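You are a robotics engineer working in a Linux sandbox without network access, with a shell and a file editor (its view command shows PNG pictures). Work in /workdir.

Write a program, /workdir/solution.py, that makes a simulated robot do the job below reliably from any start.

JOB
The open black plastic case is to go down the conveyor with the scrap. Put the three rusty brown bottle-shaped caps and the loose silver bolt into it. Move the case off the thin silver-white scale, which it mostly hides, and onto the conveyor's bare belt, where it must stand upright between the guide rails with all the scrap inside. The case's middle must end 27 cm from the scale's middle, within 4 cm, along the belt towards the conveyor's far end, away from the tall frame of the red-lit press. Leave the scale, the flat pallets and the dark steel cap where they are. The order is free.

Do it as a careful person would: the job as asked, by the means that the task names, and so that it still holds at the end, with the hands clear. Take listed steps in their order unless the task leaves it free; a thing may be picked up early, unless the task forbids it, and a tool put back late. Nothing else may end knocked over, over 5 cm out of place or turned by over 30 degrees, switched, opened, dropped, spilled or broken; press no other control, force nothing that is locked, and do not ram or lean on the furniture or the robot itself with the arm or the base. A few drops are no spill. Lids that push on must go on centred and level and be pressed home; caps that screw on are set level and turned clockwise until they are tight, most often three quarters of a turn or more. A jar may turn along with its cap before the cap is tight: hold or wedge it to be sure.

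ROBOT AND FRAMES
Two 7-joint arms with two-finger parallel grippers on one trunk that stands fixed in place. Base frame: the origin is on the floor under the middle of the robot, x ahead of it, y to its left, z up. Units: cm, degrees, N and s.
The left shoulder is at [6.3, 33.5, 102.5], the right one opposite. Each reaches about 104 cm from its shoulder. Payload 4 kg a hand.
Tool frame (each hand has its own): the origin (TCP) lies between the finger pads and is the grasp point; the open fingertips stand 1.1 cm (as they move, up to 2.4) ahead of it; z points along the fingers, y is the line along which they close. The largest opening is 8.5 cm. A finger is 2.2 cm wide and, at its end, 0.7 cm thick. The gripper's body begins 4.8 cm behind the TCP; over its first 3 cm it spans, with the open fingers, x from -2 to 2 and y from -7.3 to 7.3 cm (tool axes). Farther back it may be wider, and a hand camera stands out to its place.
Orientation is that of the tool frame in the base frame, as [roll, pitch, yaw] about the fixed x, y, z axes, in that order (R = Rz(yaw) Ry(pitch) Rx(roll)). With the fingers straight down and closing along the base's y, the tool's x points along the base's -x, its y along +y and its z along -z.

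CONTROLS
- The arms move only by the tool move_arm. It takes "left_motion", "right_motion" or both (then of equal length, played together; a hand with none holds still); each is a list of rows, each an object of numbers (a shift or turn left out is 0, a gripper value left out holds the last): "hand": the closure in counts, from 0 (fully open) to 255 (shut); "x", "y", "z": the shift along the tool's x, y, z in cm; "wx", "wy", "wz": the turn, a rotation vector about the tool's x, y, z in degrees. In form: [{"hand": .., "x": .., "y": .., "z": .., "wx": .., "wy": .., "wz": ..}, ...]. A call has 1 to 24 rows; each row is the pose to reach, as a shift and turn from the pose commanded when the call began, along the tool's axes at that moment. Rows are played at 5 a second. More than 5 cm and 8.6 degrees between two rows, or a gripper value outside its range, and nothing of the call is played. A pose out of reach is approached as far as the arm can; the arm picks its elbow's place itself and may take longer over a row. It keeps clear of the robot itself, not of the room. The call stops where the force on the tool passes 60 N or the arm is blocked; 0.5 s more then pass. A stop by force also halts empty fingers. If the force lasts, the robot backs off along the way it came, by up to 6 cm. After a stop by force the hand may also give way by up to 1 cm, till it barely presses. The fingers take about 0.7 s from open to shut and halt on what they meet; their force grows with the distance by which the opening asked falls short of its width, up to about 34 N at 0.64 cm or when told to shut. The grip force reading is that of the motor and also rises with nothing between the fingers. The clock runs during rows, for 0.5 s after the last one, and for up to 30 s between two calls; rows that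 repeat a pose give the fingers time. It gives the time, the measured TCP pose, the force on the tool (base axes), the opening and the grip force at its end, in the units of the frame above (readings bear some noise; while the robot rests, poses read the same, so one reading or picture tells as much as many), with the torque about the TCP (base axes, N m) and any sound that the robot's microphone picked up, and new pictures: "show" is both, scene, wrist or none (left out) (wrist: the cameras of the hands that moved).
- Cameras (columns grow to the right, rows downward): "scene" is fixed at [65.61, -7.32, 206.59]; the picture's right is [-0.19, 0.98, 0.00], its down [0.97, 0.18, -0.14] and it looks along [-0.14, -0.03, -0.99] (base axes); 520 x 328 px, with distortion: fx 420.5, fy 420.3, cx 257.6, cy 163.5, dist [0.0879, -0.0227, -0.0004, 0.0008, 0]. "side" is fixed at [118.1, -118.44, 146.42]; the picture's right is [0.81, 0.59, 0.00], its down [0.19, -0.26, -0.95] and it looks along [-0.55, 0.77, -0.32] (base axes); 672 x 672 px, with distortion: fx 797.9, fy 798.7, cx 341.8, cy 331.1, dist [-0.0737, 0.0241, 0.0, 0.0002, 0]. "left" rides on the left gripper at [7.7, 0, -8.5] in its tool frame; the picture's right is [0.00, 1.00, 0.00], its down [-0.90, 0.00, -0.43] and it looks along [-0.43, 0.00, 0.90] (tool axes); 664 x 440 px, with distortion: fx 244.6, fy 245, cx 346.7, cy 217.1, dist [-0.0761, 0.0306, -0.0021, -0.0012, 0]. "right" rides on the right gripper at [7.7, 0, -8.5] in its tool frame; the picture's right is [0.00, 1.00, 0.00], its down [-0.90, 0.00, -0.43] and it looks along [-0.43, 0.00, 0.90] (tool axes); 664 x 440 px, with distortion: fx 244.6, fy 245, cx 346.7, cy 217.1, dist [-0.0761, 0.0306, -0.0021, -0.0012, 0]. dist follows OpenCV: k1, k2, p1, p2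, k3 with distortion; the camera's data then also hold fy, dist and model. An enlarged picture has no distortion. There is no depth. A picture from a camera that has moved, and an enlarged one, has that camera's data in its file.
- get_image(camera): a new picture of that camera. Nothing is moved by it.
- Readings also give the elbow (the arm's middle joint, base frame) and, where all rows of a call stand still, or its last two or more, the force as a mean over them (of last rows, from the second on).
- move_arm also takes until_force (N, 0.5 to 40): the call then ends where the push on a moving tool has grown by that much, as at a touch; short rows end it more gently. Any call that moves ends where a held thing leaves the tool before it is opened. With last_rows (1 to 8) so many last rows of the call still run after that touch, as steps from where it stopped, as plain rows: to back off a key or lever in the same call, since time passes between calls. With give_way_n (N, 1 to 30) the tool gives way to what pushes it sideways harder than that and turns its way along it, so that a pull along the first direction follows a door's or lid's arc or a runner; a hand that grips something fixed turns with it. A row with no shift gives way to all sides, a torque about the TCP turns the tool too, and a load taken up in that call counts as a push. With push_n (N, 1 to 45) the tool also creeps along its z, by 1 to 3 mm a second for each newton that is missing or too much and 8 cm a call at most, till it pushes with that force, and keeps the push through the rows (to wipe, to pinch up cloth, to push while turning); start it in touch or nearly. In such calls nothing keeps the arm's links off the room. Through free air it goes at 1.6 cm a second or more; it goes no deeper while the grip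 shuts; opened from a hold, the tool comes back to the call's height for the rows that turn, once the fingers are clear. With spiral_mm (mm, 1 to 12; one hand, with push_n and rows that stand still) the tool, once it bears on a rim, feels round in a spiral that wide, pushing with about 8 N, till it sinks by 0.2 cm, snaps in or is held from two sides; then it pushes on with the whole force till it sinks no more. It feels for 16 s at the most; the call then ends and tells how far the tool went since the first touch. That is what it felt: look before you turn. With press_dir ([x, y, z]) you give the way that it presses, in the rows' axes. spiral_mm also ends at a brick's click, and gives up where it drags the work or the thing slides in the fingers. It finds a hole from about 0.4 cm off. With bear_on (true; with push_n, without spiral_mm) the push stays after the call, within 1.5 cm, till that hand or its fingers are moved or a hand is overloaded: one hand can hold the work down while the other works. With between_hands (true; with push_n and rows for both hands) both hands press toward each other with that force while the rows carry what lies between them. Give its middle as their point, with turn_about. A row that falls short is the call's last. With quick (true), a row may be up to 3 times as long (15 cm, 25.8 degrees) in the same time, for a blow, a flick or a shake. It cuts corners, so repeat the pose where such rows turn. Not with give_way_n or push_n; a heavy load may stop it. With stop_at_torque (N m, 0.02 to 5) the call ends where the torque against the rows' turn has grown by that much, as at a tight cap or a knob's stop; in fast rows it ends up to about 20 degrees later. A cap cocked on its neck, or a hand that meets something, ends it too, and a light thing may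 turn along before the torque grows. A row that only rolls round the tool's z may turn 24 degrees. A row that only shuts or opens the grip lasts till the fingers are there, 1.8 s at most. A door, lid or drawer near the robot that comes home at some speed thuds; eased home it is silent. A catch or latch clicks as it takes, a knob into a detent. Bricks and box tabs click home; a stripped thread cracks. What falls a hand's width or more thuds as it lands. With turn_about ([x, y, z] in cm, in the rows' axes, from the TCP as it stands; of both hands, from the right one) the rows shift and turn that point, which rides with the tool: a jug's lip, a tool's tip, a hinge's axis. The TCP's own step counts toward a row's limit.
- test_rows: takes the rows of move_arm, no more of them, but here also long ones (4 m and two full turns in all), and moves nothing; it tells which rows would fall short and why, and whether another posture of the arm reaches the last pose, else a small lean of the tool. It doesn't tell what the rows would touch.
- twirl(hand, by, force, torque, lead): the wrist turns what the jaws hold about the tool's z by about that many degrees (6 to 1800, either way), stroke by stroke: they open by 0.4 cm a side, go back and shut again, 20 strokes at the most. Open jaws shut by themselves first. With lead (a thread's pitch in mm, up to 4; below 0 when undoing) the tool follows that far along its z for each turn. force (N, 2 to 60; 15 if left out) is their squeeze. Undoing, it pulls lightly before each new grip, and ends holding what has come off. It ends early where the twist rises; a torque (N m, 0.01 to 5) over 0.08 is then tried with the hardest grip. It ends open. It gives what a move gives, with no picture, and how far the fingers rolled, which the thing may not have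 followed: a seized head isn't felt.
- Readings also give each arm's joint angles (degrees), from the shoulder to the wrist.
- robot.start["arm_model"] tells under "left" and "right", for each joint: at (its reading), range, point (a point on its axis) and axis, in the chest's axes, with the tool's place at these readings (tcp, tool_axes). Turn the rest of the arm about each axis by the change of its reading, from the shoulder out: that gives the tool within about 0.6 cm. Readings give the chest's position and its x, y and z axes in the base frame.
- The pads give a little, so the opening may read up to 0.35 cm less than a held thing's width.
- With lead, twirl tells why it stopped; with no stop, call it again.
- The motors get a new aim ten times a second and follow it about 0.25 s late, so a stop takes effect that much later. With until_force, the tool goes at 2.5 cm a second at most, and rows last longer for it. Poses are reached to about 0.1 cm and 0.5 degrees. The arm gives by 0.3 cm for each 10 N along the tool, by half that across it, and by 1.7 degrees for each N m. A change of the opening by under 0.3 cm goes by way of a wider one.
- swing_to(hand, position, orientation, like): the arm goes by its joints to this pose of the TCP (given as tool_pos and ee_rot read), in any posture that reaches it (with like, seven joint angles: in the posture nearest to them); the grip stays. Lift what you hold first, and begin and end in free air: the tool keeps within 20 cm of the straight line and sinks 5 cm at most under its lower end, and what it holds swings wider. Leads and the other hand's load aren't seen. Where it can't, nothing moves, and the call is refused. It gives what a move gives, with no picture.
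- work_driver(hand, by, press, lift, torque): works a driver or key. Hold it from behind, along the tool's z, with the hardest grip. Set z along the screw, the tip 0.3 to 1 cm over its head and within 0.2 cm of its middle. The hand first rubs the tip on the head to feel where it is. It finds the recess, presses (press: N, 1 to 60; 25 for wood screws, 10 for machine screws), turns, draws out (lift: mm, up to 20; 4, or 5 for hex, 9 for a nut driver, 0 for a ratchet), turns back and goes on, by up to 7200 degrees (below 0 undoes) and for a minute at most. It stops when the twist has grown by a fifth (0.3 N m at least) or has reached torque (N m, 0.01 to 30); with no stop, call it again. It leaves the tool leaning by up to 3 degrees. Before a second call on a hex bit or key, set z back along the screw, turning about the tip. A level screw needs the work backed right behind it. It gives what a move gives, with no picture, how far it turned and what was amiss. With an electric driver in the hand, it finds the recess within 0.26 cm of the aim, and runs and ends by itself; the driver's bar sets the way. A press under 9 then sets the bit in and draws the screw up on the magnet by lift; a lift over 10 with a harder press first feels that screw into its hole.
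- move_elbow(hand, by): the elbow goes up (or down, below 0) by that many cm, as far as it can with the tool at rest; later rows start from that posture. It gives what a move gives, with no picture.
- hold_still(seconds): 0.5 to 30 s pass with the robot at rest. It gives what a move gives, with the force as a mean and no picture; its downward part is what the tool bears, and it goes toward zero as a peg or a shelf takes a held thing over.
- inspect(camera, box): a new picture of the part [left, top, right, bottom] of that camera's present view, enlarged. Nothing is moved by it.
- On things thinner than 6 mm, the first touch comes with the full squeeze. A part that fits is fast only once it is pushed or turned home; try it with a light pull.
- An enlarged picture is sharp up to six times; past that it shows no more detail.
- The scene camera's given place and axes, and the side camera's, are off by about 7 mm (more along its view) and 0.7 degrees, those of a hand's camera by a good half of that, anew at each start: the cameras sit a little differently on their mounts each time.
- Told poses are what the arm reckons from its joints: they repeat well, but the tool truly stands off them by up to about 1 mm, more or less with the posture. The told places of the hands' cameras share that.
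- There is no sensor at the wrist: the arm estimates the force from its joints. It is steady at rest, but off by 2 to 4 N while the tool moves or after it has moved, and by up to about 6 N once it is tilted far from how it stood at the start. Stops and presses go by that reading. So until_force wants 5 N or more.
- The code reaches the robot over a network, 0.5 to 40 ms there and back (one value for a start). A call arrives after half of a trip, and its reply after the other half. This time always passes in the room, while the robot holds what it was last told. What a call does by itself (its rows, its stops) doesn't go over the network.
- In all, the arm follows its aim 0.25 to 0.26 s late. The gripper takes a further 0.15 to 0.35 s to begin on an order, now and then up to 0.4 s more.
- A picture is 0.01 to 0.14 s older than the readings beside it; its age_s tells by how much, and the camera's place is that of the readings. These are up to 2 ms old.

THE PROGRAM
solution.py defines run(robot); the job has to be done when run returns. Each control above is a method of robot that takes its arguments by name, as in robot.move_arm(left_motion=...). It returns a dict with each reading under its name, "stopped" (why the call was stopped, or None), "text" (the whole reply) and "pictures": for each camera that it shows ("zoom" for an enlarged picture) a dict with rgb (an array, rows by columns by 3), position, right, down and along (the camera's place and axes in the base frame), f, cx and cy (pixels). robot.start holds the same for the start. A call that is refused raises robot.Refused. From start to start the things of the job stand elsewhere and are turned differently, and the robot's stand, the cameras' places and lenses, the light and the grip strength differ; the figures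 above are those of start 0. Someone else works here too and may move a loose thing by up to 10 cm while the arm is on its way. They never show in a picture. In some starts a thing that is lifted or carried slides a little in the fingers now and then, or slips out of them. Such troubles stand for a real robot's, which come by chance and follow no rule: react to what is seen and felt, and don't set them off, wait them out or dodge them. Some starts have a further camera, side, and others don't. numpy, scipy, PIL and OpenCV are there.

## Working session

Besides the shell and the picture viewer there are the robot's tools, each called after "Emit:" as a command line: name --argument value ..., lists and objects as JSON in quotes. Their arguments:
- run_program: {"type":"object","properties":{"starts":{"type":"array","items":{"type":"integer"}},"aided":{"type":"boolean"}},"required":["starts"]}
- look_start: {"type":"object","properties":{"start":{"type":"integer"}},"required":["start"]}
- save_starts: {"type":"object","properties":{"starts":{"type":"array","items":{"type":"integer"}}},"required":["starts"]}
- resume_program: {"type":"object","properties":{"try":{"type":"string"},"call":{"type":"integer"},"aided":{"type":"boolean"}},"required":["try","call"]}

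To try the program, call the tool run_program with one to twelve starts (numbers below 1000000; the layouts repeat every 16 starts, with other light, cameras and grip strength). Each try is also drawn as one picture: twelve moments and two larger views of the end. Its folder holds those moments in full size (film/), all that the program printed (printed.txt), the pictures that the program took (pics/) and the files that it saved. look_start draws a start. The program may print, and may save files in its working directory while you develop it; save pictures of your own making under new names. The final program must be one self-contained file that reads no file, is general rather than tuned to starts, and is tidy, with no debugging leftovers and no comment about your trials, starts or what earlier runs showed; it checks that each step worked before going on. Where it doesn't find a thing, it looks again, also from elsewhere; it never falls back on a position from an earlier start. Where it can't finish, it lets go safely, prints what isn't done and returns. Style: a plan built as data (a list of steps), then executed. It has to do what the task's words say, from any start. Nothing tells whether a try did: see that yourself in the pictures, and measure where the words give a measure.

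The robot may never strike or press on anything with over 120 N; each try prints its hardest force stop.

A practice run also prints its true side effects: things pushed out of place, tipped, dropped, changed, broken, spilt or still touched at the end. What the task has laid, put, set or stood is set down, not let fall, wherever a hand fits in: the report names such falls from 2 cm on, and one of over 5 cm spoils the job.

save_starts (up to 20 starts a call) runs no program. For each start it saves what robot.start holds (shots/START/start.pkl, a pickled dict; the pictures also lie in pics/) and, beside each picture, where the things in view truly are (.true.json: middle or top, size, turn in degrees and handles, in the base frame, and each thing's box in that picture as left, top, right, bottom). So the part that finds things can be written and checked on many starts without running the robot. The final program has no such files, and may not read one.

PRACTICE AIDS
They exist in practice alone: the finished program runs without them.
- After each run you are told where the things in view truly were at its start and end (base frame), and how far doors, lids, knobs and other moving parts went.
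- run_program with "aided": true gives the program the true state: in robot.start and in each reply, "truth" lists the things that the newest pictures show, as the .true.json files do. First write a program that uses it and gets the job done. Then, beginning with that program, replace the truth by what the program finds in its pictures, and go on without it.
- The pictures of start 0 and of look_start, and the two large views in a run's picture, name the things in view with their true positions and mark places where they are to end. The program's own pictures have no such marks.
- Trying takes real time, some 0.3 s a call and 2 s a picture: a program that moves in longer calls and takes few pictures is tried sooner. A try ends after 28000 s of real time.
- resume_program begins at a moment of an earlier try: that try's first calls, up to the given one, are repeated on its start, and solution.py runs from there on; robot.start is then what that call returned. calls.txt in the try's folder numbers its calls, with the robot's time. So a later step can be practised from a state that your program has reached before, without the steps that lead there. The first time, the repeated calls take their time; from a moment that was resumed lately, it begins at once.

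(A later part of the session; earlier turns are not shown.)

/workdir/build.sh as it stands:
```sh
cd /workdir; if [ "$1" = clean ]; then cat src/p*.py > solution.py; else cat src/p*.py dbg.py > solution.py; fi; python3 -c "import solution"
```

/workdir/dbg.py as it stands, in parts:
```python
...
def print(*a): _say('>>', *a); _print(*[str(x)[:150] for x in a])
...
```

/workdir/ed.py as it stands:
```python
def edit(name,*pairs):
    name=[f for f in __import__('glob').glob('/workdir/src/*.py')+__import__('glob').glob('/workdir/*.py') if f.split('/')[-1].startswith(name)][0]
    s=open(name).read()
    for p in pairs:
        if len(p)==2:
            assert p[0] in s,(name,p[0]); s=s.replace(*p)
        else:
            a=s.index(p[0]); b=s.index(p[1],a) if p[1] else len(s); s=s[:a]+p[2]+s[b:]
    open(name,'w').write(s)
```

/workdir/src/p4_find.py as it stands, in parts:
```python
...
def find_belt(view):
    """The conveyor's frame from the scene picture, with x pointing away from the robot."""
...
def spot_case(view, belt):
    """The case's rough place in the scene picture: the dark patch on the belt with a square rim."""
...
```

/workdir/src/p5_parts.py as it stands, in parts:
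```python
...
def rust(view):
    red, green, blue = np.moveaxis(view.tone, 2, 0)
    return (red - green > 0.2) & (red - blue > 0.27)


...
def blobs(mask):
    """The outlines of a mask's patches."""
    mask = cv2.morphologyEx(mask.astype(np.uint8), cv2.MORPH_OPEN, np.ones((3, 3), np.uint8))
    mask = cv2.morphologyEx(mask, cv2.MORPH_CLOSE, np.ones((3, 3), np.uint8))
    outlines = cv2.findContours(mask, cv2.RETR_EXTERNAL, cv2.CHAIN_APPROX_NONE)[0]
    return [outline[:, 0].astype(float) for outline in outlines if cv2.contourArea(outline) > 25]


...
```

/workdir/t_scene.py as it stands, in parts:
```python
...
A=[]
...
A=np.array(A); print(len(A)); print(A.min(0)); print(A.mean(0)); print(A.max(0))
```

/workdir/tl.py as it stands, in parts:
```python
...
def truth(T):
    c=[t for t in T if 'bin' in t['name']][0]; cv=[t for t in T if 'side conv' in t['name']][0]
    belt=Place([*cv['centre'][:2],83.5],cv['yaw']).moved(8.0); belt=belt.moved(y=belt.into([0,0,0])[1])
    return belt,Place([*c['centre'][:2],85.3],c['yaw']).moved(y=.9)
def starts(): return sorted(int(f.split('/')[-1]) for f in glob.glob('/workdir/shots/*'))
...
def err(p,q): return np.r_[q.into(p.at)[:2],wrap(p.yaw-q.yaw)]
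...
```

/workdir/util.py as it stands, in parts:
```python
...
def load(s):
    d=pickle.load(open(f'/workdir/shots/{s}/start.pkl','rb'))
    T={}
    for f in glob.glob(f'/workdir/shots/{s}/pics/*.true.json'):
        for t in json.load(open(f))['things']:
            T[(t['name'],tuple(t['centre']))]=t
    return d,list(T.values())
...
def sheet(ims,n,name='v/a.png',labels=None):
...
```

View /workdir/v/a.png

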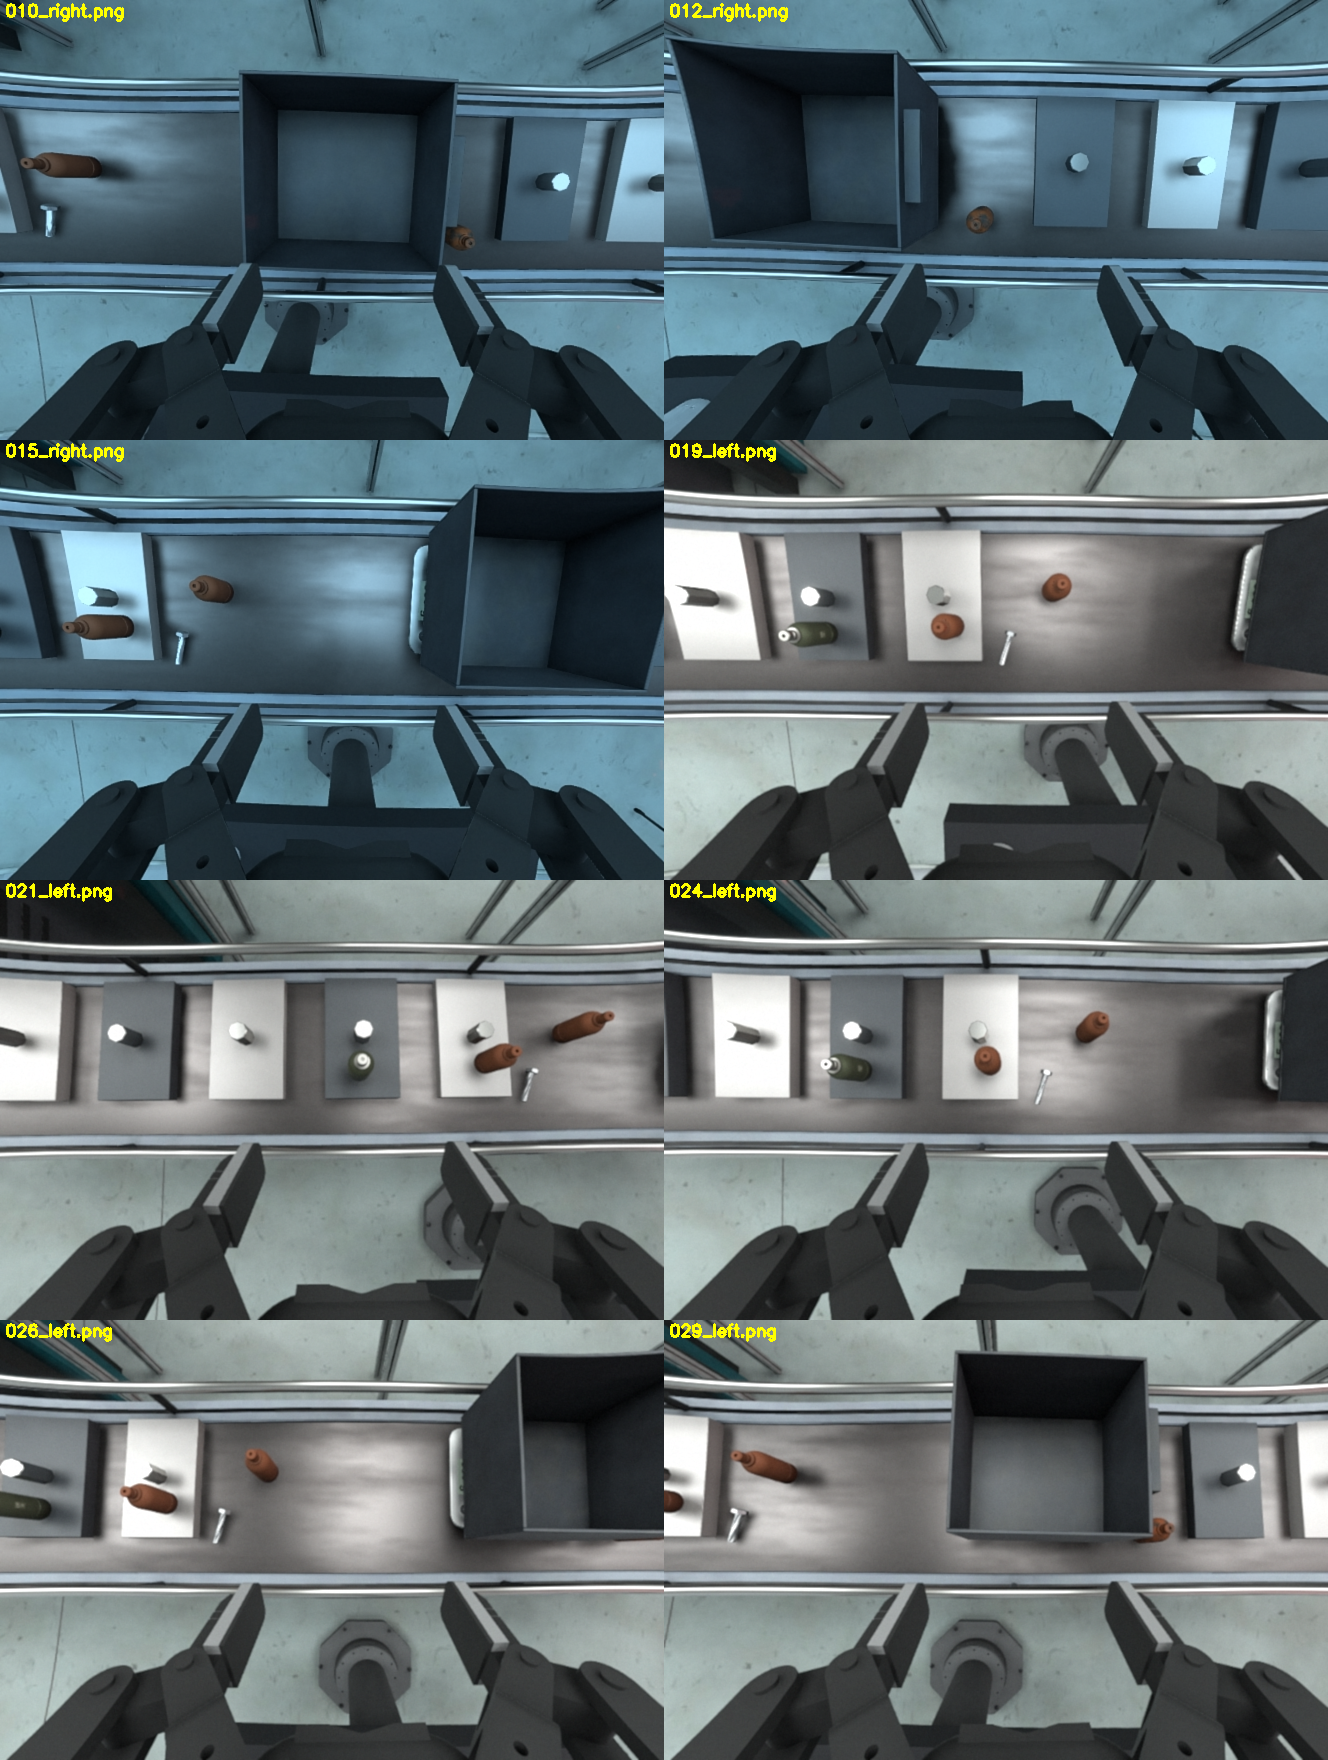

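```bash
cd /workdir && cp solution.py solution_v1_24of24.py && ls shots | tr '\n' ' '; ls shots/0 shots/0/pics; cat util.py; cat > x.py <<'E'
import glob,cv2,numpy as np
np.set_printoptions(precision=2,suppress=True)
def cast(im):
    im=cv2.blur(im[...,::-1].astype(np.float32),(5,5)); p=im[(im.min(2)>15)&(im.max(2)<240)]; l=np.log(p); return np.median(l[:,[0,2]]-l[:,1:2],0)
for d in sorted(glob.glob('runs/02[12]*')):
    o=d[9:]
    for h in('left','right'):
        I=[cv2.imread(f) for f in sorted(glob.glob(f'{d}/pics/*_{h}.png'))[:14]]
        C=np.array([cast(i) for i in I]); G=np.array([cast(np.r_[i[370:,120:210],i[370:,490:580]]) for i in I])
        o+=f" | {C.mean(0)} sd{C.std(0).max():.3f} hand{G.mean(0)} sd{G.std(0).max():.3f} m{np.median(I[1]):.0f}"
    print(o)
E
python3 x.py
```

```text
0 1 10 11 12 13 14 15 16 17 18 19 2 20 21 22 23 24 25 26 27 28 29 3 30 31 4 40 41 5 56 6 7 72 8 9 shots/0:
pics
start.pkl

shots/0/pics:
000_left.json
000_left.png
000_left.true.json
000_right.json
000_right.png
000_right.true.json
000_scene.json
000_scene.png
000_scene.true.json
000_side.json
000_side.png
000_side.true.json
import pickle, json, glob, numpy as np, cv2
def load(s):
    d=pickle.load(open(f'/workdir/shots/{s}/start.pkl','rb'))
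    T={}
    for f in glob.glob(f'/workdir/shots/{s}/pics/*.true.json'):
        for t in json.load(open(f))['things']:
            T[(t['name'],tuple(t['centre']))]=t
    return d,list(T.values())
from scipy.spatial.transform import Rotation as Rot
def proj(p,P):
    P=np.asarray(P,float); d=P-p['position']
    z=d@p['along']; x=d@p['right']/z; y=d@p['down']/z
    if 'dist' in p:
        k1,k2,p1,p2,k3=p['dist']; r2=x*x+y*y; k=1+k1*r2+k2*r2**2+k3*r2**3
        x,y=x*k+2*p1*x*y+p2*(r2+2*x*x), y*k+p1*(r2+2*y*y)+2*p2*x*y
    return np.stack([p['f']*x+p['cx'],p.get('fy',p['f'])*y+p['cy']],-1)
def plane(p,o,a,b,ra,rb,k,grid=0):
    A,Bb=np.meshgrid(np.arange(ra[0],ra[1],1/k),np.arange(rb[0],rb[1],1/k))
    uv=proj(p,np.array(o)+A[...,None]*np.array(a)+Bb[...,None]*np.array(b)).astype(np.float32)
    im=cv2.remap(p['rgb'],uv[...,0],uv[...,1],cv2.INTER_CUBIC)[:,:,::-1].copy()
    if grid:
        im=(255*(im/255.)**0.6).astype(np.uint8); g=im.copy()
        for i in range(int(np.ceil(ra[0]/grid)),int(ra[1]/grid)+1):
            x=int(round((i*grid-ra[0])*k)); cv2.line(g,(x,0),(x,9999),(0,255,255) if i else (0,0,255),1); cv2.putText(im,str(i*grid),(x+1,12),0,.4,(0,0,255),1); cv2.putText(g,str(i*grid),(x+1,12),0,.4,(0,0,255),1)
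        for i in range(int(np.ceil(rb[0]/grid)),int(rb[1]/grid)+1):
            y=int(round((i*grid-rb[0])*k)); cv2.line(g,(0,y),(9999,y),(0,255,255) if i else (0,0,255),1); cv2.putText(im,str(i*grid),(1,y-2),0,.4,(0,0,255),1); cv2.putText(g,str(i*grid),(1,y-2),0,.4,(0,0,255),1)
        im=cv2.addWeighted(im,.7,g,.3,0)
    return im
def pose(r,h):
    return np.array(r[h+'_tool_pos'],float), Rot.from_euler('xyz',r[h+'_ee_rot'],degrees=True).as_matrix()
def sheet(ims,n,name='v/a.png',labels=None):
    H=max(i.shape[0] for i in ims); W=max(i.shape[1] for i in ims); o=[]
    for j,im in enumerate(ims):
        c=np.zeros((H,W,3),np.uint8)
        if im.ndim==2: im=np.dstack([im]*3)
        c[:im.shape[0],:im.shape[1]]=im
        if labels: cv2.putText(c,str(labels[j]),(5,16),0,.55,(0,255,255),2)
        o.append(c)
    while len(o)%n: o.append(np.zeros((H,W,3),np.uint8))
    cv2.imwrite(name,np.vstack([np.hstack(o[i:i+n]) for i in range(0,len(o),n)]))
start208 | [ 0.03 -0.05] sd0.012 hand[ 0.05 -0.05] sd0.005 m130 | [-0.07 -0.02] sd0.006 hand[-0.07 -0.02] sd0.008 m110
start209 | [-0.09  0.02] sd0.011 hand[-0.08  0.03] sd0.010 m113 | [-0.08  0.03] sd0.016 hand[-0.08  0.04] sd0.007 m110
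start210 | [-0.04 -0.06] sd0.005 hand[-0.03 -0.06] sd0.008 m120 | [-0.06 -0.02] sd0.017 hand[-0.05 -0.01] sd0.004 m128
start211 | [-0.04 -0.03] sd0.008 hand[-0.03 -0.03] sd0.007 m120 | [-0.06 -0.02] sd0.008 hand[-0.05 -0.02] sd0.005 m116
start212 | [-0.04 -0.01] sd0.011 hand[-0.02 -0.01] sd0.010 m118 | [-0.06 -0.01] sd0.005 hand[-0.05  0.  ] sd0.008 m120
start213 | [-0.03 -0.02] sd0.011 hand[-0.02 -0.02] sd0.007 m115 | [-0.03 -0.02] sd0.017 hand[-0.02 -0.02] sd0.006 m104
start214 | [-0.05 -0.06] sd0.008 hand[-0.03 -0.06] sd0.006 m117 | [-0.07 -0.03] sd0.009 hand[-0.06 -0.03] sd0.009 m106
start215 | [-0.08  0.01] sd0.006 hand[-0.07  0.03] sd0.011 m113 | [-0.08  0.02] sd0.011 hand[-0.07  0.03] sd0.008 m111
start216 | [-0.06 -0.  ] sd0.006 hand[-0.04  0.01] sd0.013 m92 | [-0.09  0.  ] sd0.001 hand[-0.07  0.02] sd0.009 m123
start217 | [-0.09 -0.  ] sd0.007 hand[-0.08  0.01] sd0.009 m103 | [-0.11  0.01] sd0.012 hand[-0.11  0.02] sd0.006 m106
start218 | [-0.08 -0.02] sd0.007 hand[-0.07 -0.01] sd0.006 m123 | [-0.08 -0.03] sd0.010 hand[-0.08 -0.02] sd0.006 m101
start219 | [-0.03 -0.05] sd0.009 hand[-0.02 -0.04] sd0.005 m101 | [-0.03 -0.01] sd0.019 hand[-0.02  0.  ] sd0.005 m113
start220 | [-0.11  0.  ] sd0.008 hand[-0.12  0.01] sd0.008 m117 | [-0.06  0.  ] sd0.014 hand[-0.06  0.01] sd0.007 m104
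start221 | [-0.08 -0.01] sd0.005 hand[-0.07 -0.  ] sd0.007 m142 | [-0.06  0.  ] sd0.021 hand[-0.06  0.01] sd0.009 m134
start222 | [-0.07 -0.04] sd0.006 hand[-0.06 -0.03] sd0.010 m129 | [-0.02 -0.05] sd0.010 hand[-0.01 -0.05] sd0.007 m110
start223 | [-0.06 -0.03] sd0.012 hand[-0.04 -0.02] sd0.010 m113 | [-0.07 -0.02] sd0.017 hand[-0.07 -0.02] sd0.006 m121
start5004 | [-0.06  0.03] sd0.011 hand[-0.05  0.04] sd0.006 m113 | [-0.07  0.01] sd0.014 hand[-0.06  0.03] sd0.006 m118
start5005 | [-0.05 -0.02] sd0.007 hand[-0.04 -0.02] sd0.009 m143 | [-0.05 -0.01] sd0.018 hand[-0.04 -0.01] sd0.008 m108
start5006 | [-0.04 -0.  ] sd0.007 hand[-0.03  0.01] sd0.008 m115 | [-0.07  0.02] sd0.016 hand[-0.08  0.04] sd0.005 m112
start5007 | [-0.02 -0.04] sd0.012 hand[-0.   -0.04] sd0.005 m143 | [-0.01 -0.04] sd0.012 hand[ 0.   -0.04] sd0.006 m107
start71000 | [-0.07 -0.01] sd0.005 hand[-0.06  0.  ] sd0.007 m115 | [-0.05 -0.03] sd0.004 hand[-0.02 -0.02] sd0.010 m108
start71008 | [-0.05 -0.01] sd0.005 hand[-0.04 -0.  ] sd0.005 m127 | [-0.35  0.13] sd0.006 hand[-0.38  0.16] sd0.013 m96
start71010 | [-0.06 -0.  ] sd0.004 hand[-0.06  0.01] sd0.010 m119 | [-0.02 -0.01] sd0.021 hand[-0.01 -0.01] sd0.007 m108
start71011 | [-0.05  0.01] sd0.009 hand[-0.05  0.02] sd0.006 m113 | [-0.05  0.04] sd0.007 hand[-0.04  0.05] sd0.006 m117
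```

Emit:
save_starts --starts '[300,301,302,303,304,305,306,307,308,309,310,311,312,313,314,315,316,317,318,319]'

```text
shots/300: start.pkl, pics/000_scene.true.json, pics/000_right.true.json, pics/000_left.true.json, pics/000_side.true.json
shots/301: start.pkl, pics/000_scene.true.json, pics/000_right.true.json, pics/000_left.true.json, pics/000_side.true.json
shots/302: start.pkl, pics/000_scene.true.json, pics/000_right.true.json, pics/000_left.true.json, pics/000_side.true.json
shots/303: start.pkl, pics/000_scene.true.json, pics/000_right.true.json, pics/000_left.true.json, pics/000_side.true.json
shots/304: start.pkl, pics/000_scene.true.json, pics/000_right.true.json, pics/000_left.true.json, pics/000_side.true.json
shots/305: start.pkl, pics/000_scene.true.json, pics/000_right.true.json, pics/000_left.true.json, pics/000_side.true.json
shots/306: start.pkl, pics/000_scene.true.json, pics/000_right.true.json, pics/000_left.true.json, pics/000_side.true.json
shots/307: start.pkl, pics/000_scene.true.json, pics/000_right.true.json, pics/000_left.true.json, pics/000_side.true.json
shots/308: start.pkl, pics/000_scene.true.json, pics/000_right.true.json, pics/000_left.true.json, pics/000_side.true.json
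shots/309: start.pkl, pics/000_scene.true.json, pics/000_right.true.json, pics/000_left.true.json, pics/000_side.true.json
shots/310: start.pkl, pics/000_scene.true.json, pics/000_right.true.json, pics/000_left.true.json, pics/000_side.true.json
shots/311: start.pkl, pics/000_scene.true.json, pics/000_right.true.json, pics/000_left.true.json, pics/000_side.true.json
shots/312: start.pkl, pics/000_scene.true.json, pics/000_right.true.json, pics/000_left.true.json, pics/000_side.true.json
shots/313: start.pkl, pics/000_scene.true.json, pics/000_right.true.json, pics/000_left.true.json, pics/000_side.true.json
shots/314: start.pkl, pics/000_scene.true.json, pics/000_right.true.json, pics/000_left.true.json, pics/000_side.true.json
shots/315: start.pkl, pics/000_scene.true.json, pics/000_right.true.json, pics/000_left.true.json, pics/000_side.true.json
shots/316: start.pkl, pics/000_scene.true.json, pics/000_right.true.json, pics/000_left.true.json, pics/000_side.true.json
shots/317: start.pkl, pics/000_scene.true.json, pics/000_right.true.json, pics/000_left.true.json, pics/000_side.true.json
shots/318: start.pkl, pics/000_scene.true.json, pics/000_right.true.json, pics/000_left.true.json, pics/000_side.true.json
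shots/319: start.pkl, pics/000_scene.true.json, pics/000_right.true.json, pics/000_left.true.json, pics/000_side.true.json
```

Emit:
save_starts --starts '[320,321,322,323,324,325,326,327,328,329,330,331,332,333,334,335,336,337,338,339]'

```text
shots/320: start.pkl, pics/000_scene.true.json, pics/000_right.true.json, pics/000_left.true.json, pics/000_side.true.json
shots/321: start.pkl, pics/000_scene.true.json, pics/000_right.true.json, pics/000_left.true.json, pics/000_side.true.json
shots/322: start.pkl, pics/000_scene.true.json, pics/000_right.true.json, pics/000_left.true.json, pics/000_side.true.json
shots/323: start.pkl, pics/000_scene.true.json, pics/000_right.true.json, pics/000_left.true.json, pics/000_side.true.json
shots/324: start.pkl, pics/000_scene.true.json, pics/000_right.true.json, pics/000_left.true.json, pics/000_side.true.json
shots/325: start.pkl, pics/000_scene.true.json, pics/000_right.true.json, pics/000_left.true.json, pics/000_side.true.json
shots/326: start.pkl, pics/000_scene.true.json, pics/000_right.true.json, pics/000_left.true.json, pics/000_side.true.json
shots/327: start.pkl, pics/000_scene.true.json, pics/000_right.true.json, pics/000_left.true.json, pics/000_side.true.json
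shots/328: start.pkl, pics/000_scene.true.json, pics/000_right.true.json, pics/000_left.true.json, pics/000_side.true.json
shots/329: start.pkl, pics/000_scene.true.json, pics/000_right.true.json, pics/000_left.true.json, pics/000_side.true.json
shots/330: start.pkl, pics/000_scene.true.json, pics/000_right.true.json, pics/000_left.true.json, pics/000_side.true.json
shots/331: start.pkl, pics/000_scene.true.json, pics/000_right.true.json, pics/000_left.true.json, pics/000_side.true.json
shots/332: start.pkl, pics/000_scene.true.json, pics/000_right.true.json, pics/000_left.true.json, pics/000_side.true.json
shots/333: start.pkl, pics/000_scene.true.json, pics/000_right.true.json, pics/000_left.true.json, pics/000_side.true.json
shots/334: start.pkl, pics/000_scene.true.json, pics/000_right.true.json, pics/000_left.true.json, pics/000_side.true.json
shots/335: start.pkl, pics/000_scene.true.json, pics/000_right.true.json, pics/000_left.true.json, pics/000_side.true.json
shots/336: start.pkl, pics/000_scene.true.json, pics/000_right.true.json, pics/000_left.true.json, pics/000_side.true.json
shots/337: start.pkl, pics/000_scene.true.json, pics/000_right.true.json, pics/000_left.true.json, pics/000_side.true.json
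shots/338: start.pkl, pics/000_scene.true.json, pics/000_right.true.json, pics/000_left.true.json, pics/000_side.true.json
shots/339: start.pkl, pics/000_scene.true.json, pics/000_right.true.json, pics/000_left.true.json, pics/000_side.true.json
```

Emit:
save_starts --starts '[340,341,342,343,344,345,346,347,348,349,350,351,352,353,354,355,356,357,358,359]'

```text
shots/340: start.pkl, pics/000_scene.true.json, pics/000_right.true.json, pics/000_left.true.json, pics/000_side.true.json
shots/341: start.pkl, pics/000_scene.true.json, pics/000_right.true.json, pics/000_left.true.json, pics/000_side.true.json
shots/342: start.pkl, pics/000_scene.true.json, pics/000_right.true.json, pics/000_left.true.json, pics/000_side.true.json
shots/343: start.pkl, pics/000_scene.true.json, pics/000_right.true.json, pics/000_left.true.json, pics/000_side.true.json
shots/344: start.pkl, pics/000_scene.true.json, pics/000_right.true.json, pics/000_left.true.json, pics/000_side.true.json
shots/345: start.pkl, pics/000_scene.true.json, pics/000_right.true.json, pics/000_left.true.json, pics/000_side.true.json
shots/346: start.pkl, pics/000_scene.true.json, pics/000_right.true.json, pics/000_left.true.json, pics/000_side.true.json
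shots/347: start.pkl, pics/000_scene.true.json, pics/000_right.true.json, pics/000_left.true.json, pics/000_side.true.json
shots/348: start.pkl, pics/000_scene.true.json, pics/000_right.true.json, pics/000_left.true.json, pics/000_side.true.json
shots/349: start.pkl, pics/000_scene.true.json, pics/000_right.true.json, pics/000_left.true.json, pics/000_side.true.json
shots/350: start.pkl, pics/000_scene.true.json, pics/000_right.true.json, pics/000_left.true.json, pics/000_side.true.json
shots/351: start.pkl, pics/000_scene.true.json, pics/000_right.true.json, pics/000_left.true.json, pics/000_side.true.json
shots/352: start.pkl, pics/000_scene.true.json, pics/000_right.true.json, pics/000_left.true.json, pics/000_side.true.json
shots/353: start.pkl, pics/000_scene.true.json, pics/000_right.true.json, pics/000_left.true.json, pics/000_side.true.json
shots/354: start.pkl, pics/000_scene.true.json, pics/000_right.true.json, pics/000_left.true.json, pics/000_side.true.json
shots/355: start.pkl, pics/000_scene.true.json, pics/000_right.true.json, pics/000_left.true.json, pics/000_side.true.json
shots/356: start.pkl, pics/000_scene.true.json, pics/000_right.true.json, pics/000_left.true.json, pics/000_side.true.json
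shots/357: start.pkl, pics/000_scene.true.json, pics/000_right.true.json, pics/000_left.true.json, pics/000_side.true.json
shots/358: start.pkl, pics/000_scene.true.json, pics/000_right.true.json, pics/000_left.true.json, pics/000_side.true.json
shots/359: start.pkl, pics/000_scene.true.json, pics/000_right.true.json, pics/000_left.true.json, pics/000_side.true.json
```

Emit:
save_starts --starts '[360,361,362,363,364,365,366,367,368,369,370,371,372,373,374,375,376,377,378,379]'

```text
shots/360: start.pkl, pics/000_scene.true.json, pics/000_right.true.json, pics/000_left.true.json, pics/000_side.true.json
shots/361: start.pkl, pics/000_scene.true.json, pics/000_right.true.json, pics/000_left.true.json, pics/000_side.true.json
shots/362: start.pkl, pics/000_scene.true.json, pics/000_right.true.json, pics/000_left.true.json, pics/000_side.true.json
shots/363: start.pkl, pics/000_scene.true.json, pics/000_right.true.json, pics/000_left.true.json, pics/000_side.true.json
shots/364: start.pkl, pics/000_scene.true.json, pics/000_right.true.json, pics/000_left.true.json, pics/000_side.true.json
shots/365: start.pkl, pics/000_scene.true.json, pics/000_right.true.json, pics/000_left.true.json, pics/000_side.true.json
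shots/366: start.pkl, pics/000_scene.true.json, pics/000_right.true.json, pics/000_left.true.json, pics/000_side.true.json
shots/367: start.pkl, pics/000_scene.true.json, pics/000_right.true.json, pics/000_left.true.json, pics/000_side.true.json
shots/368: start.pkl, pics/000_scene.true.json, pics/000_right.true.json, pics/000_left.true.json, pics/000_side.true.json
shots/369: start.pkl, pics/000_scene.true.json, pics/000_right.true.json, pics/000_left.true.json, pics/000_side.true.json
shots/370: start.pkl, pics/000_scene.true.json, pics/000_right.true.json, pics/000_left.true.json, pics/000_side.true.json
shots/371: start.pkl, pics/000_scene.true.json, pics/000_right.true.json, pics/000_left.true.json, pics/000_side.true.json
shots/372: start.pkl, pics/000_scene.true.json, pics/000_right.true.json, pics/000_left.true.json, pics/000_side.true.json
shots/373: start.pkl, pics/000_scene.true.json, pics/000_right.true.json, pics/000_left.true.json, pics/000_side.true.json
shots/374: start.pkl, pics/000_scene.true.json, pics/000_right.true.json, pics/000_left.true.json, pics/000_side.true.json
shots/375: start.pkl, pics/000_scene.true.json, pics/000_right.true.json, pics/000_left.true.json, pics/000_side.true.json
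shots/376: start.pkl, pics/000_scene.true.json, pics/000_right.true.json, pics/000_left.true.json, pics/000_side.true.json
shots/377: start.pkl, pics/000_scene.true.json, pics/000_right.true.json, pics/000_left.true.json, pics/000_side.true.json
shots/378: start.pkl, pics/000_scene.true.json, pics/000_right.true.json, pics/000_left.true.json, pics/000_side.true.json
shots/379: start.pkl, pics/000_scene.true.json, pics/000_right.true.json, pics/000_left.true.json, pics/000_side.true.json
```

Emit:
save_starts --starts '[380,381,382,383,384,385,386,387,388,389,390,391,392,393,394,395,396,397,398,399]'

```text
shots/380: start.pkl, pics/000_scene.true.json, pics/000_right.true.json, pics/000_left.true.json, pics/000_side.true.json
shots/381: start.pkl, pics/000_scene.true.json, pics/000_right.true.json, pics/000_left.true.json, pics/000_side.true.json
shots/382: start.pkl, pics/000_scene.true.json, pics/000_right.true.json, pics/000_left.true.json, pics/000_side.true.json
shots/383: start.pkl, pics/000_scene.true.json, pics/000_right.true.json, pics/000_left.true.json, pics/000_side.true.json
shots/384: start.pkl, pics/000_scene.true.json, pics/000_right.true.json, pics/000_left.true.json, pics/000_side.true.json
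shots/385: start.pkl, pics/000_scene.true.json, pics/000_right.true.json, pics/000_left.true.json, pics/000_side.true.json
shots/386: start.pkl, pics/000_scene.true.json, pics/000_right.true.json, pics/000_left.true.json, pics/000_side.true.json
shots/387: start.pkl, pics/000_scene.true.json, pics/000_right.true.json, pics/000_left.true.json, pics/000_side.true.json
shots/388: start.pkl, pics/000_scene.true.json, pics/000_right.true.json, pics/000_left.true.json, pics/000_side.true.json
shots/389: start.pkl, pics/000_scene.true.json, pics/000_right.true.json, pics/000_left.true.json, pics/000_side.true.json
shots/390: start.pkl, pics/000_scene.true.json, pics/000_right.true.json, pics/000_left.true.json, pics/000_side.true.json
shots/391: start.pkl, pics/000_scene.true.json, pics/000_right.true.json, pics/000_left.true.json, pics/000_side.true.json
shots/392: start.pkl, pics/000_scene.true.json, pics/000_right.true.json, pics/000_left.true.json, pics/000_side.true.json
shots/393: start.pkl, pics/000_scene.true.json, pics/000_right.true.json, pics/000_left.true.json, pics/000_side.true.json
shots/394: start.pkl, pics/000_scene.true.json, pics/000_right.true.json, pics/000_left.true.json, pics/000_side.true.json
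shots/395: start.pkl, pics/000_scene.true.json, pics/000_right.true.json, pics/000_left.true.json, pics/000_side.true.json
shots/396: start.pkl, pics/000_scene.true.json, pics/000_right.true.json, pics/000_left.true.json, pics/000_side.true.json
shots/397: start.pkl, pics/000_scene.true.json, pics/000_right.true.json, pics/000_left.true.json, pics/000_side.true.json
shots/398: start.pkl, pics/000_scene.true.json, pics/000_right.true.json, pics/000_left.true.json, pics/000_side.true.json
shots/399: start.pkl, pics/000_scene.true.json, pics/000_right.true.json, pics/000_left.true.json, pics/000_side.true.json
```

Emit:
save_starts --starts '[400,401,402,403,404,405,406,407,408,409,410,411,412,413,414,415,416,417,418,419]'

```text
shots/400: start.pkl, pics/000_scene.true.json, pics/000_right.true.json, pics/000_left.true.json, pics/000_side.true.json
shots/401: start.pkl, pics/000_scene.true.json, pics/000_right.true.json, pics/000_left.true.json, pics/000_side.true.json
shots/402: start.pkl, pics/000_scene.true.json, pics/000_right.true.json, pics/000_left.true.json, pics/000_side.true.json
shots/403: start.pkl, pics/000_scene.true.json, pics/000_right.true.json, pics/000_left.true.json, pics/000_side.true.json
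shots/404: start.pkl, pics/000_scene.true.json, pics/000_right.true.json, pics/000_left.true.json, pics/000_side.true.json
shots/405: start.pkl, pics/000_scene.true.json, pics/000_right.true.json, pics/000_left.true.json, pics/000_side.true.json
shots/406: start.pkl, pics/000_scene.true.json, pics/000_right.true.json, pics/000_left.true.json, pics/000_side.true.json
shots/407: start.pkl, pics/000_scene.true.json, pics/000_right.true.json, pics/000_left.true.json, pics/000_side.true.json
shots/408: start.pkl, pics/000_scene.true.json, pics/000_right.true.json, pics/000_left.true.json, pics/000_side.true.json
shots/409: start.pkl, pics/000_scene.true.json, pics/000_right.true.json, pics/000_left.true.json, pics/000_side.true.json
shots/410: start.pkl, pics/000_scene.true.json, pics/000_right.true.json, pics/000_left.true.json, pics/000_side.true.json
shots/411: start.pkl, pics/000_scene.true.json, pics/000_right.true.json, pics/000_left.true.json, pics/000_side.true.json
shots/412: start.pkl, pics/000_scene.true.json, pics/000_right.true.json, pics/000_left.true.json, pics/000_side.true.json
shots/413: start.pkl, pics/000_scene.true.json, pics/000_right.true.json, pics/000_left.true.json, pics/000_side.true.json
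shots/414: start.pkl, pics/000_scene.true.json, pics/000_right.true.json, pics/000_left.true.json, pics/000_side.true.json
shots/415: start.pkl, pics/000_scene.true.json, pics/000_right.true.json, pics/000_left.true.json, pics/000_side.true.json
shots/416: start.pkl, pics/000_scene.true.json, pics/000_right.true.json, pics/000_left.true.json, pics/000_side.true.json
shots/417: start.pkl, pics/000_scene.true.json, pics/000_right.true.json, pics/000_left.true.json, pics/000_side.true.json
shots/418: start.pkl, pics/000_scene.true.json, pics/000_right.true.json, pics/000_left.true.json, pics/000_side.true.json
shots/419: start.pkl, pics/000_scene.true.json, pics/000_right.true.json, pics/000_left.true.json, pics/000_side.true.json
```

```bash
cd /workdir
cat > cams.py <<'E'
import glob,cv2,numpy as np
np.set_printoptions(precision=2,suppress=True)
def stats(im):
    g=im.astype(np.float32).mean(2); b=cv2.blur(im[...,::-1].astype(np.float32),(5,5)); p=b[(b.min(2)>15)&(b.max(2)<240)]; l=np.log(p)
    noise=np.median(abs(g-cv2.blur(g,(3,3))))
    G=lambda s:np.percentile(np.hypot(*np.gradient(cv2.GaussianBlur(g,(0,0),s))),99.5)
    return [*np.median(l[:,[0,2]]-l[:,1:2],0),np.median(g),(g>250).mean(),noise,G(.5)/G(2)]
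for cams in (('left','right'),('scene',)):
    R={(f.split('/')[1],c):stats(cv2.imread(f)) for c in cams for f in glob.glob(f'shots/*/pics/000_{c}.png')}
    K=list(R); A=np.array([R[k] for k in K]); print(cams,len(K),np.median(A,0))
    for j,n in enumerate('rg bg med sat noise sharp'.split()):
        o=np.argsort(A[:,j]); f=lambda I:' '.join(f"{K[i][0]}{K[i][1][0]}:{A[i,j]:.3g}" for i in I)
        print(' ',n,f(o[:4]) if n not in('sat','noise') else '','...',f(o[-4:]) if n!='sharp' else '')
E
python3 cams.py; cat t_scene.py
```

```text
('left', 'right') 312 [ -0.08  -0.01 106.17   0.     0.89   2.33]
  rg 325r:-0.172 419r:-0.16 0l:-0.155 418r:-0.155 ... 393l:0.0155 41r:0.0156 376l:0.0202 315r:0.221
  bg 315r:-0.182 393l:-0.0792 376l:-0.075 337l:-0.0649 ... 374r:0.0479 358l:0.0545 315l:0.0845 325r:0.0989
  med 348l:75.7 329r:85.3 56l:85.7 391l:85.7 ... 302r:126 390r:126 24l:131 360r:167
  sat  ... 5l:0.0111 29l:0.0113 15r:0.0122 29r:0.0122
  noise  ... 303l:1.56 379r:1.56 417r:1.56 389r:1.56
  sharp 333r:1.76 304r:1.79 351l:1.8 411l:1.8 ... 
('scene',) 156 [ -0.08  -0.01 121.83   0.     0.85   2.9 ]
  rg 30s:-0.2 316s:-0.144 21s:-0.139 371s:-0.136 ... 318s:-0.0279 304s:-0.0271 325s:-0.0222 2s:-0.0213
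  bg 386s:-0.0704 2s:-0.0611 322s:-0.0577 342s:-0.0531 ... 316s:0.0341 356s:0.037 30s:0.0388 326s:0.0508
  med 316s:85.7 16s:93.7 380s:98.3 333s:100 ... 351s:141 25s:141 319s:142 375s:144
  sat  ... 3s:0.0139 25s:0.0163 383s:0.0183 312s:0.0194
  noise  ... 398s:1.52 343s:1.52 302s:1.56 364s:1.59
  sharp 382s:2.12 9s:2.12 309s:2.14 416s:2.16 ... 
from tl import *
A=[]
for s in starts():
    d,T=load(s); B,C=truth(T); v=View(d['pictures']['scene']); t=time.time()
    b,sc=find_belt(v); c,cs=spot_case(v,b); on=runs_on(v,b,c)
    m=b.into(c.at)[1]; bare=[sample(warmth(v), v.pixels(b.out(grid(span(7, 1), m + s * np.arange(24, 50), [0])))[None]).mean() for s in (1, -1)]
    a=np.r_[err(b,B)[[0,2]],sc,err(c,C)[:2],cs,bare,bare[0]-bare[1],time.time()-t]; A.append(a)
    if abs(a[0])>3 or abs(a[1])>1.5 or abs(a[3:5]).max()>3 or a[8]<.3: print(s,a)
A=np.array(A); print(len(A)); print(A.min(0)); print(A.mean(0)); print(A.max(0))
```

```bash
cd /workdir && python3 - <<'E'
from ed import edit
edit('p1',('''GOAL_DISTANCE = 27.0
''','''GOAL_DISTANCE = 27.0
ROOM_TINT = np.float32([0.965, 1.025, 1.01])
'''))
edit('p2',('''class View:
''','''def balanced(rgb):
    """The picture, smoothed and freed of its camera's colour cast; what was burnt out stays white."""
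    image = cv2.GaussianBlur(rgb.astype(np.float32), (0, 0), 0.7)
    colours = np.r_[image[(image.min(2) > 20) & (image.max(2) < 235)][::7], [ROOM_TINT]]
    evened = image * ROOM_TINT / np.median(colours / colours.mean(1, keepdims=True), 0)
    return np.where(image > 245, evened.max(2, keepdims=True), evened)


class View:
'''),
('''np.log(cv2.GaussianBlur(self.rgb.astype(np.float32), (0, 0), 0.7) + 12)''','''np.log(balanced(self.rgb) + 12)'''))
E
sh build.sh; cat > t_scene.py <<'E'
from tl import *
from multiprocessing import Pool
G={'plain':(1,1,1),'blue':(.68,.92,1.08),'orange':(1.2,.9,.75),'bright':(1.7,)*3,'dark':(.55,)*3,'green':(.85,1.1,.85),'pink':(1.1,.85,1.1)}
def one(a):
    s,g=a; d,T=load(s); B,C=truth(T); p=d['pictures']['scene']; v=View(dict(p,rgb=np.clip(p['rgb']*np.array(G[g]),0,255).astype(np.uint8)))
    assert v.tone.dtype==np.float32
    b,sc=find_belt(v); c,cs=spot_case(v,b)
    return np.r_[s,err(b,B)[[0,2]],err(c,C)[:2],sc,cs]
if __name__=='__main__':
    cv2.setNumThreads(1); P=Pool(4)
    for g in G:
        A=np.array(P.map(one,[(s,g) for s in starts()[::1 if g=='plain' else 3]]))
        bad=A[(abs(A[:,1])>3.5)|(abs(A[:,2])>3.5)|(abs(A[:,3:5]).max(1)>4)]
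        print(g,len(A),abs(A[:,1:5]).max(0),'min score',A[:,5:].sum(1).min().round(2),'bad',len(bad),bad[:3])
E
timeout 570 python3 t_scene.py
python3 - <<'E'
import sys; sys.path.insert(0,'.')
from tl import *
import json
ims=[]
for f in ['runs/022_start71008/pics/010_right','runs/022_start71008/pics/012_right','shots/315/pics/000_right','shots/360/pics/000_right']:
    p=dict(rgb=cv2.imread(f+'.png')[...,::-1],position=[0,0,0],right=[1,0,0],down=[0,1,0],along=[0,0,1],f=1,cx=0,cy=0); v=View(p)
    im=np.clip(balanced(v.rgb),0,255).astype(np.uint8)[...,::-1].copy()
    for b in blobs(rust(v)): cv2.polylines(im,[b.astype(np.int32)],True,(0,255,0))
    ims.append(im[:300])
sheet(ims,2)
E
```

```text
(no output)
```

View /workdir/v/a.png

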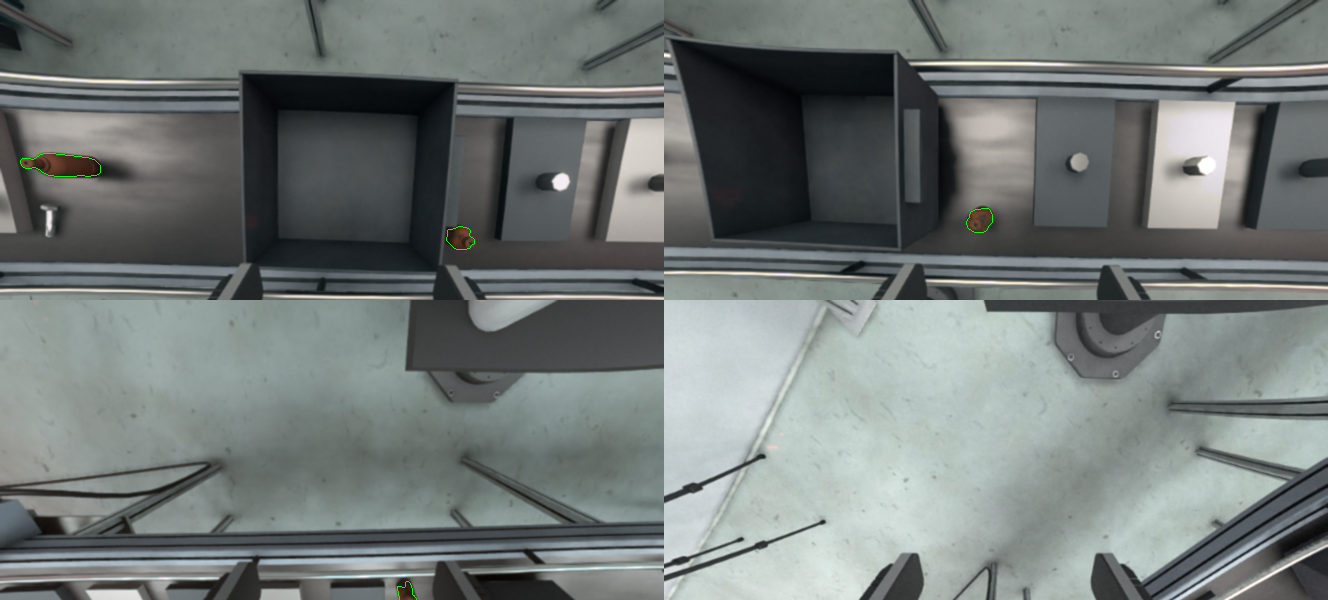

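```bash
cd /workdir && nproc; rm -rf runs/021*/pics; for d in runs/022*; do [ $d = runs/022_start71008 ] || rm -rf $d/pics; done; pgrep -f t_scene.py | wc -l; (OMP_NUM_THREADS=1 OPENBLAS_NUM_THREADS=1 nohup python3 -u t_scene.py > /tmp/scene.txt 2>&1 &) ; sleep 1; echo started
```

```text
2
0
started
```

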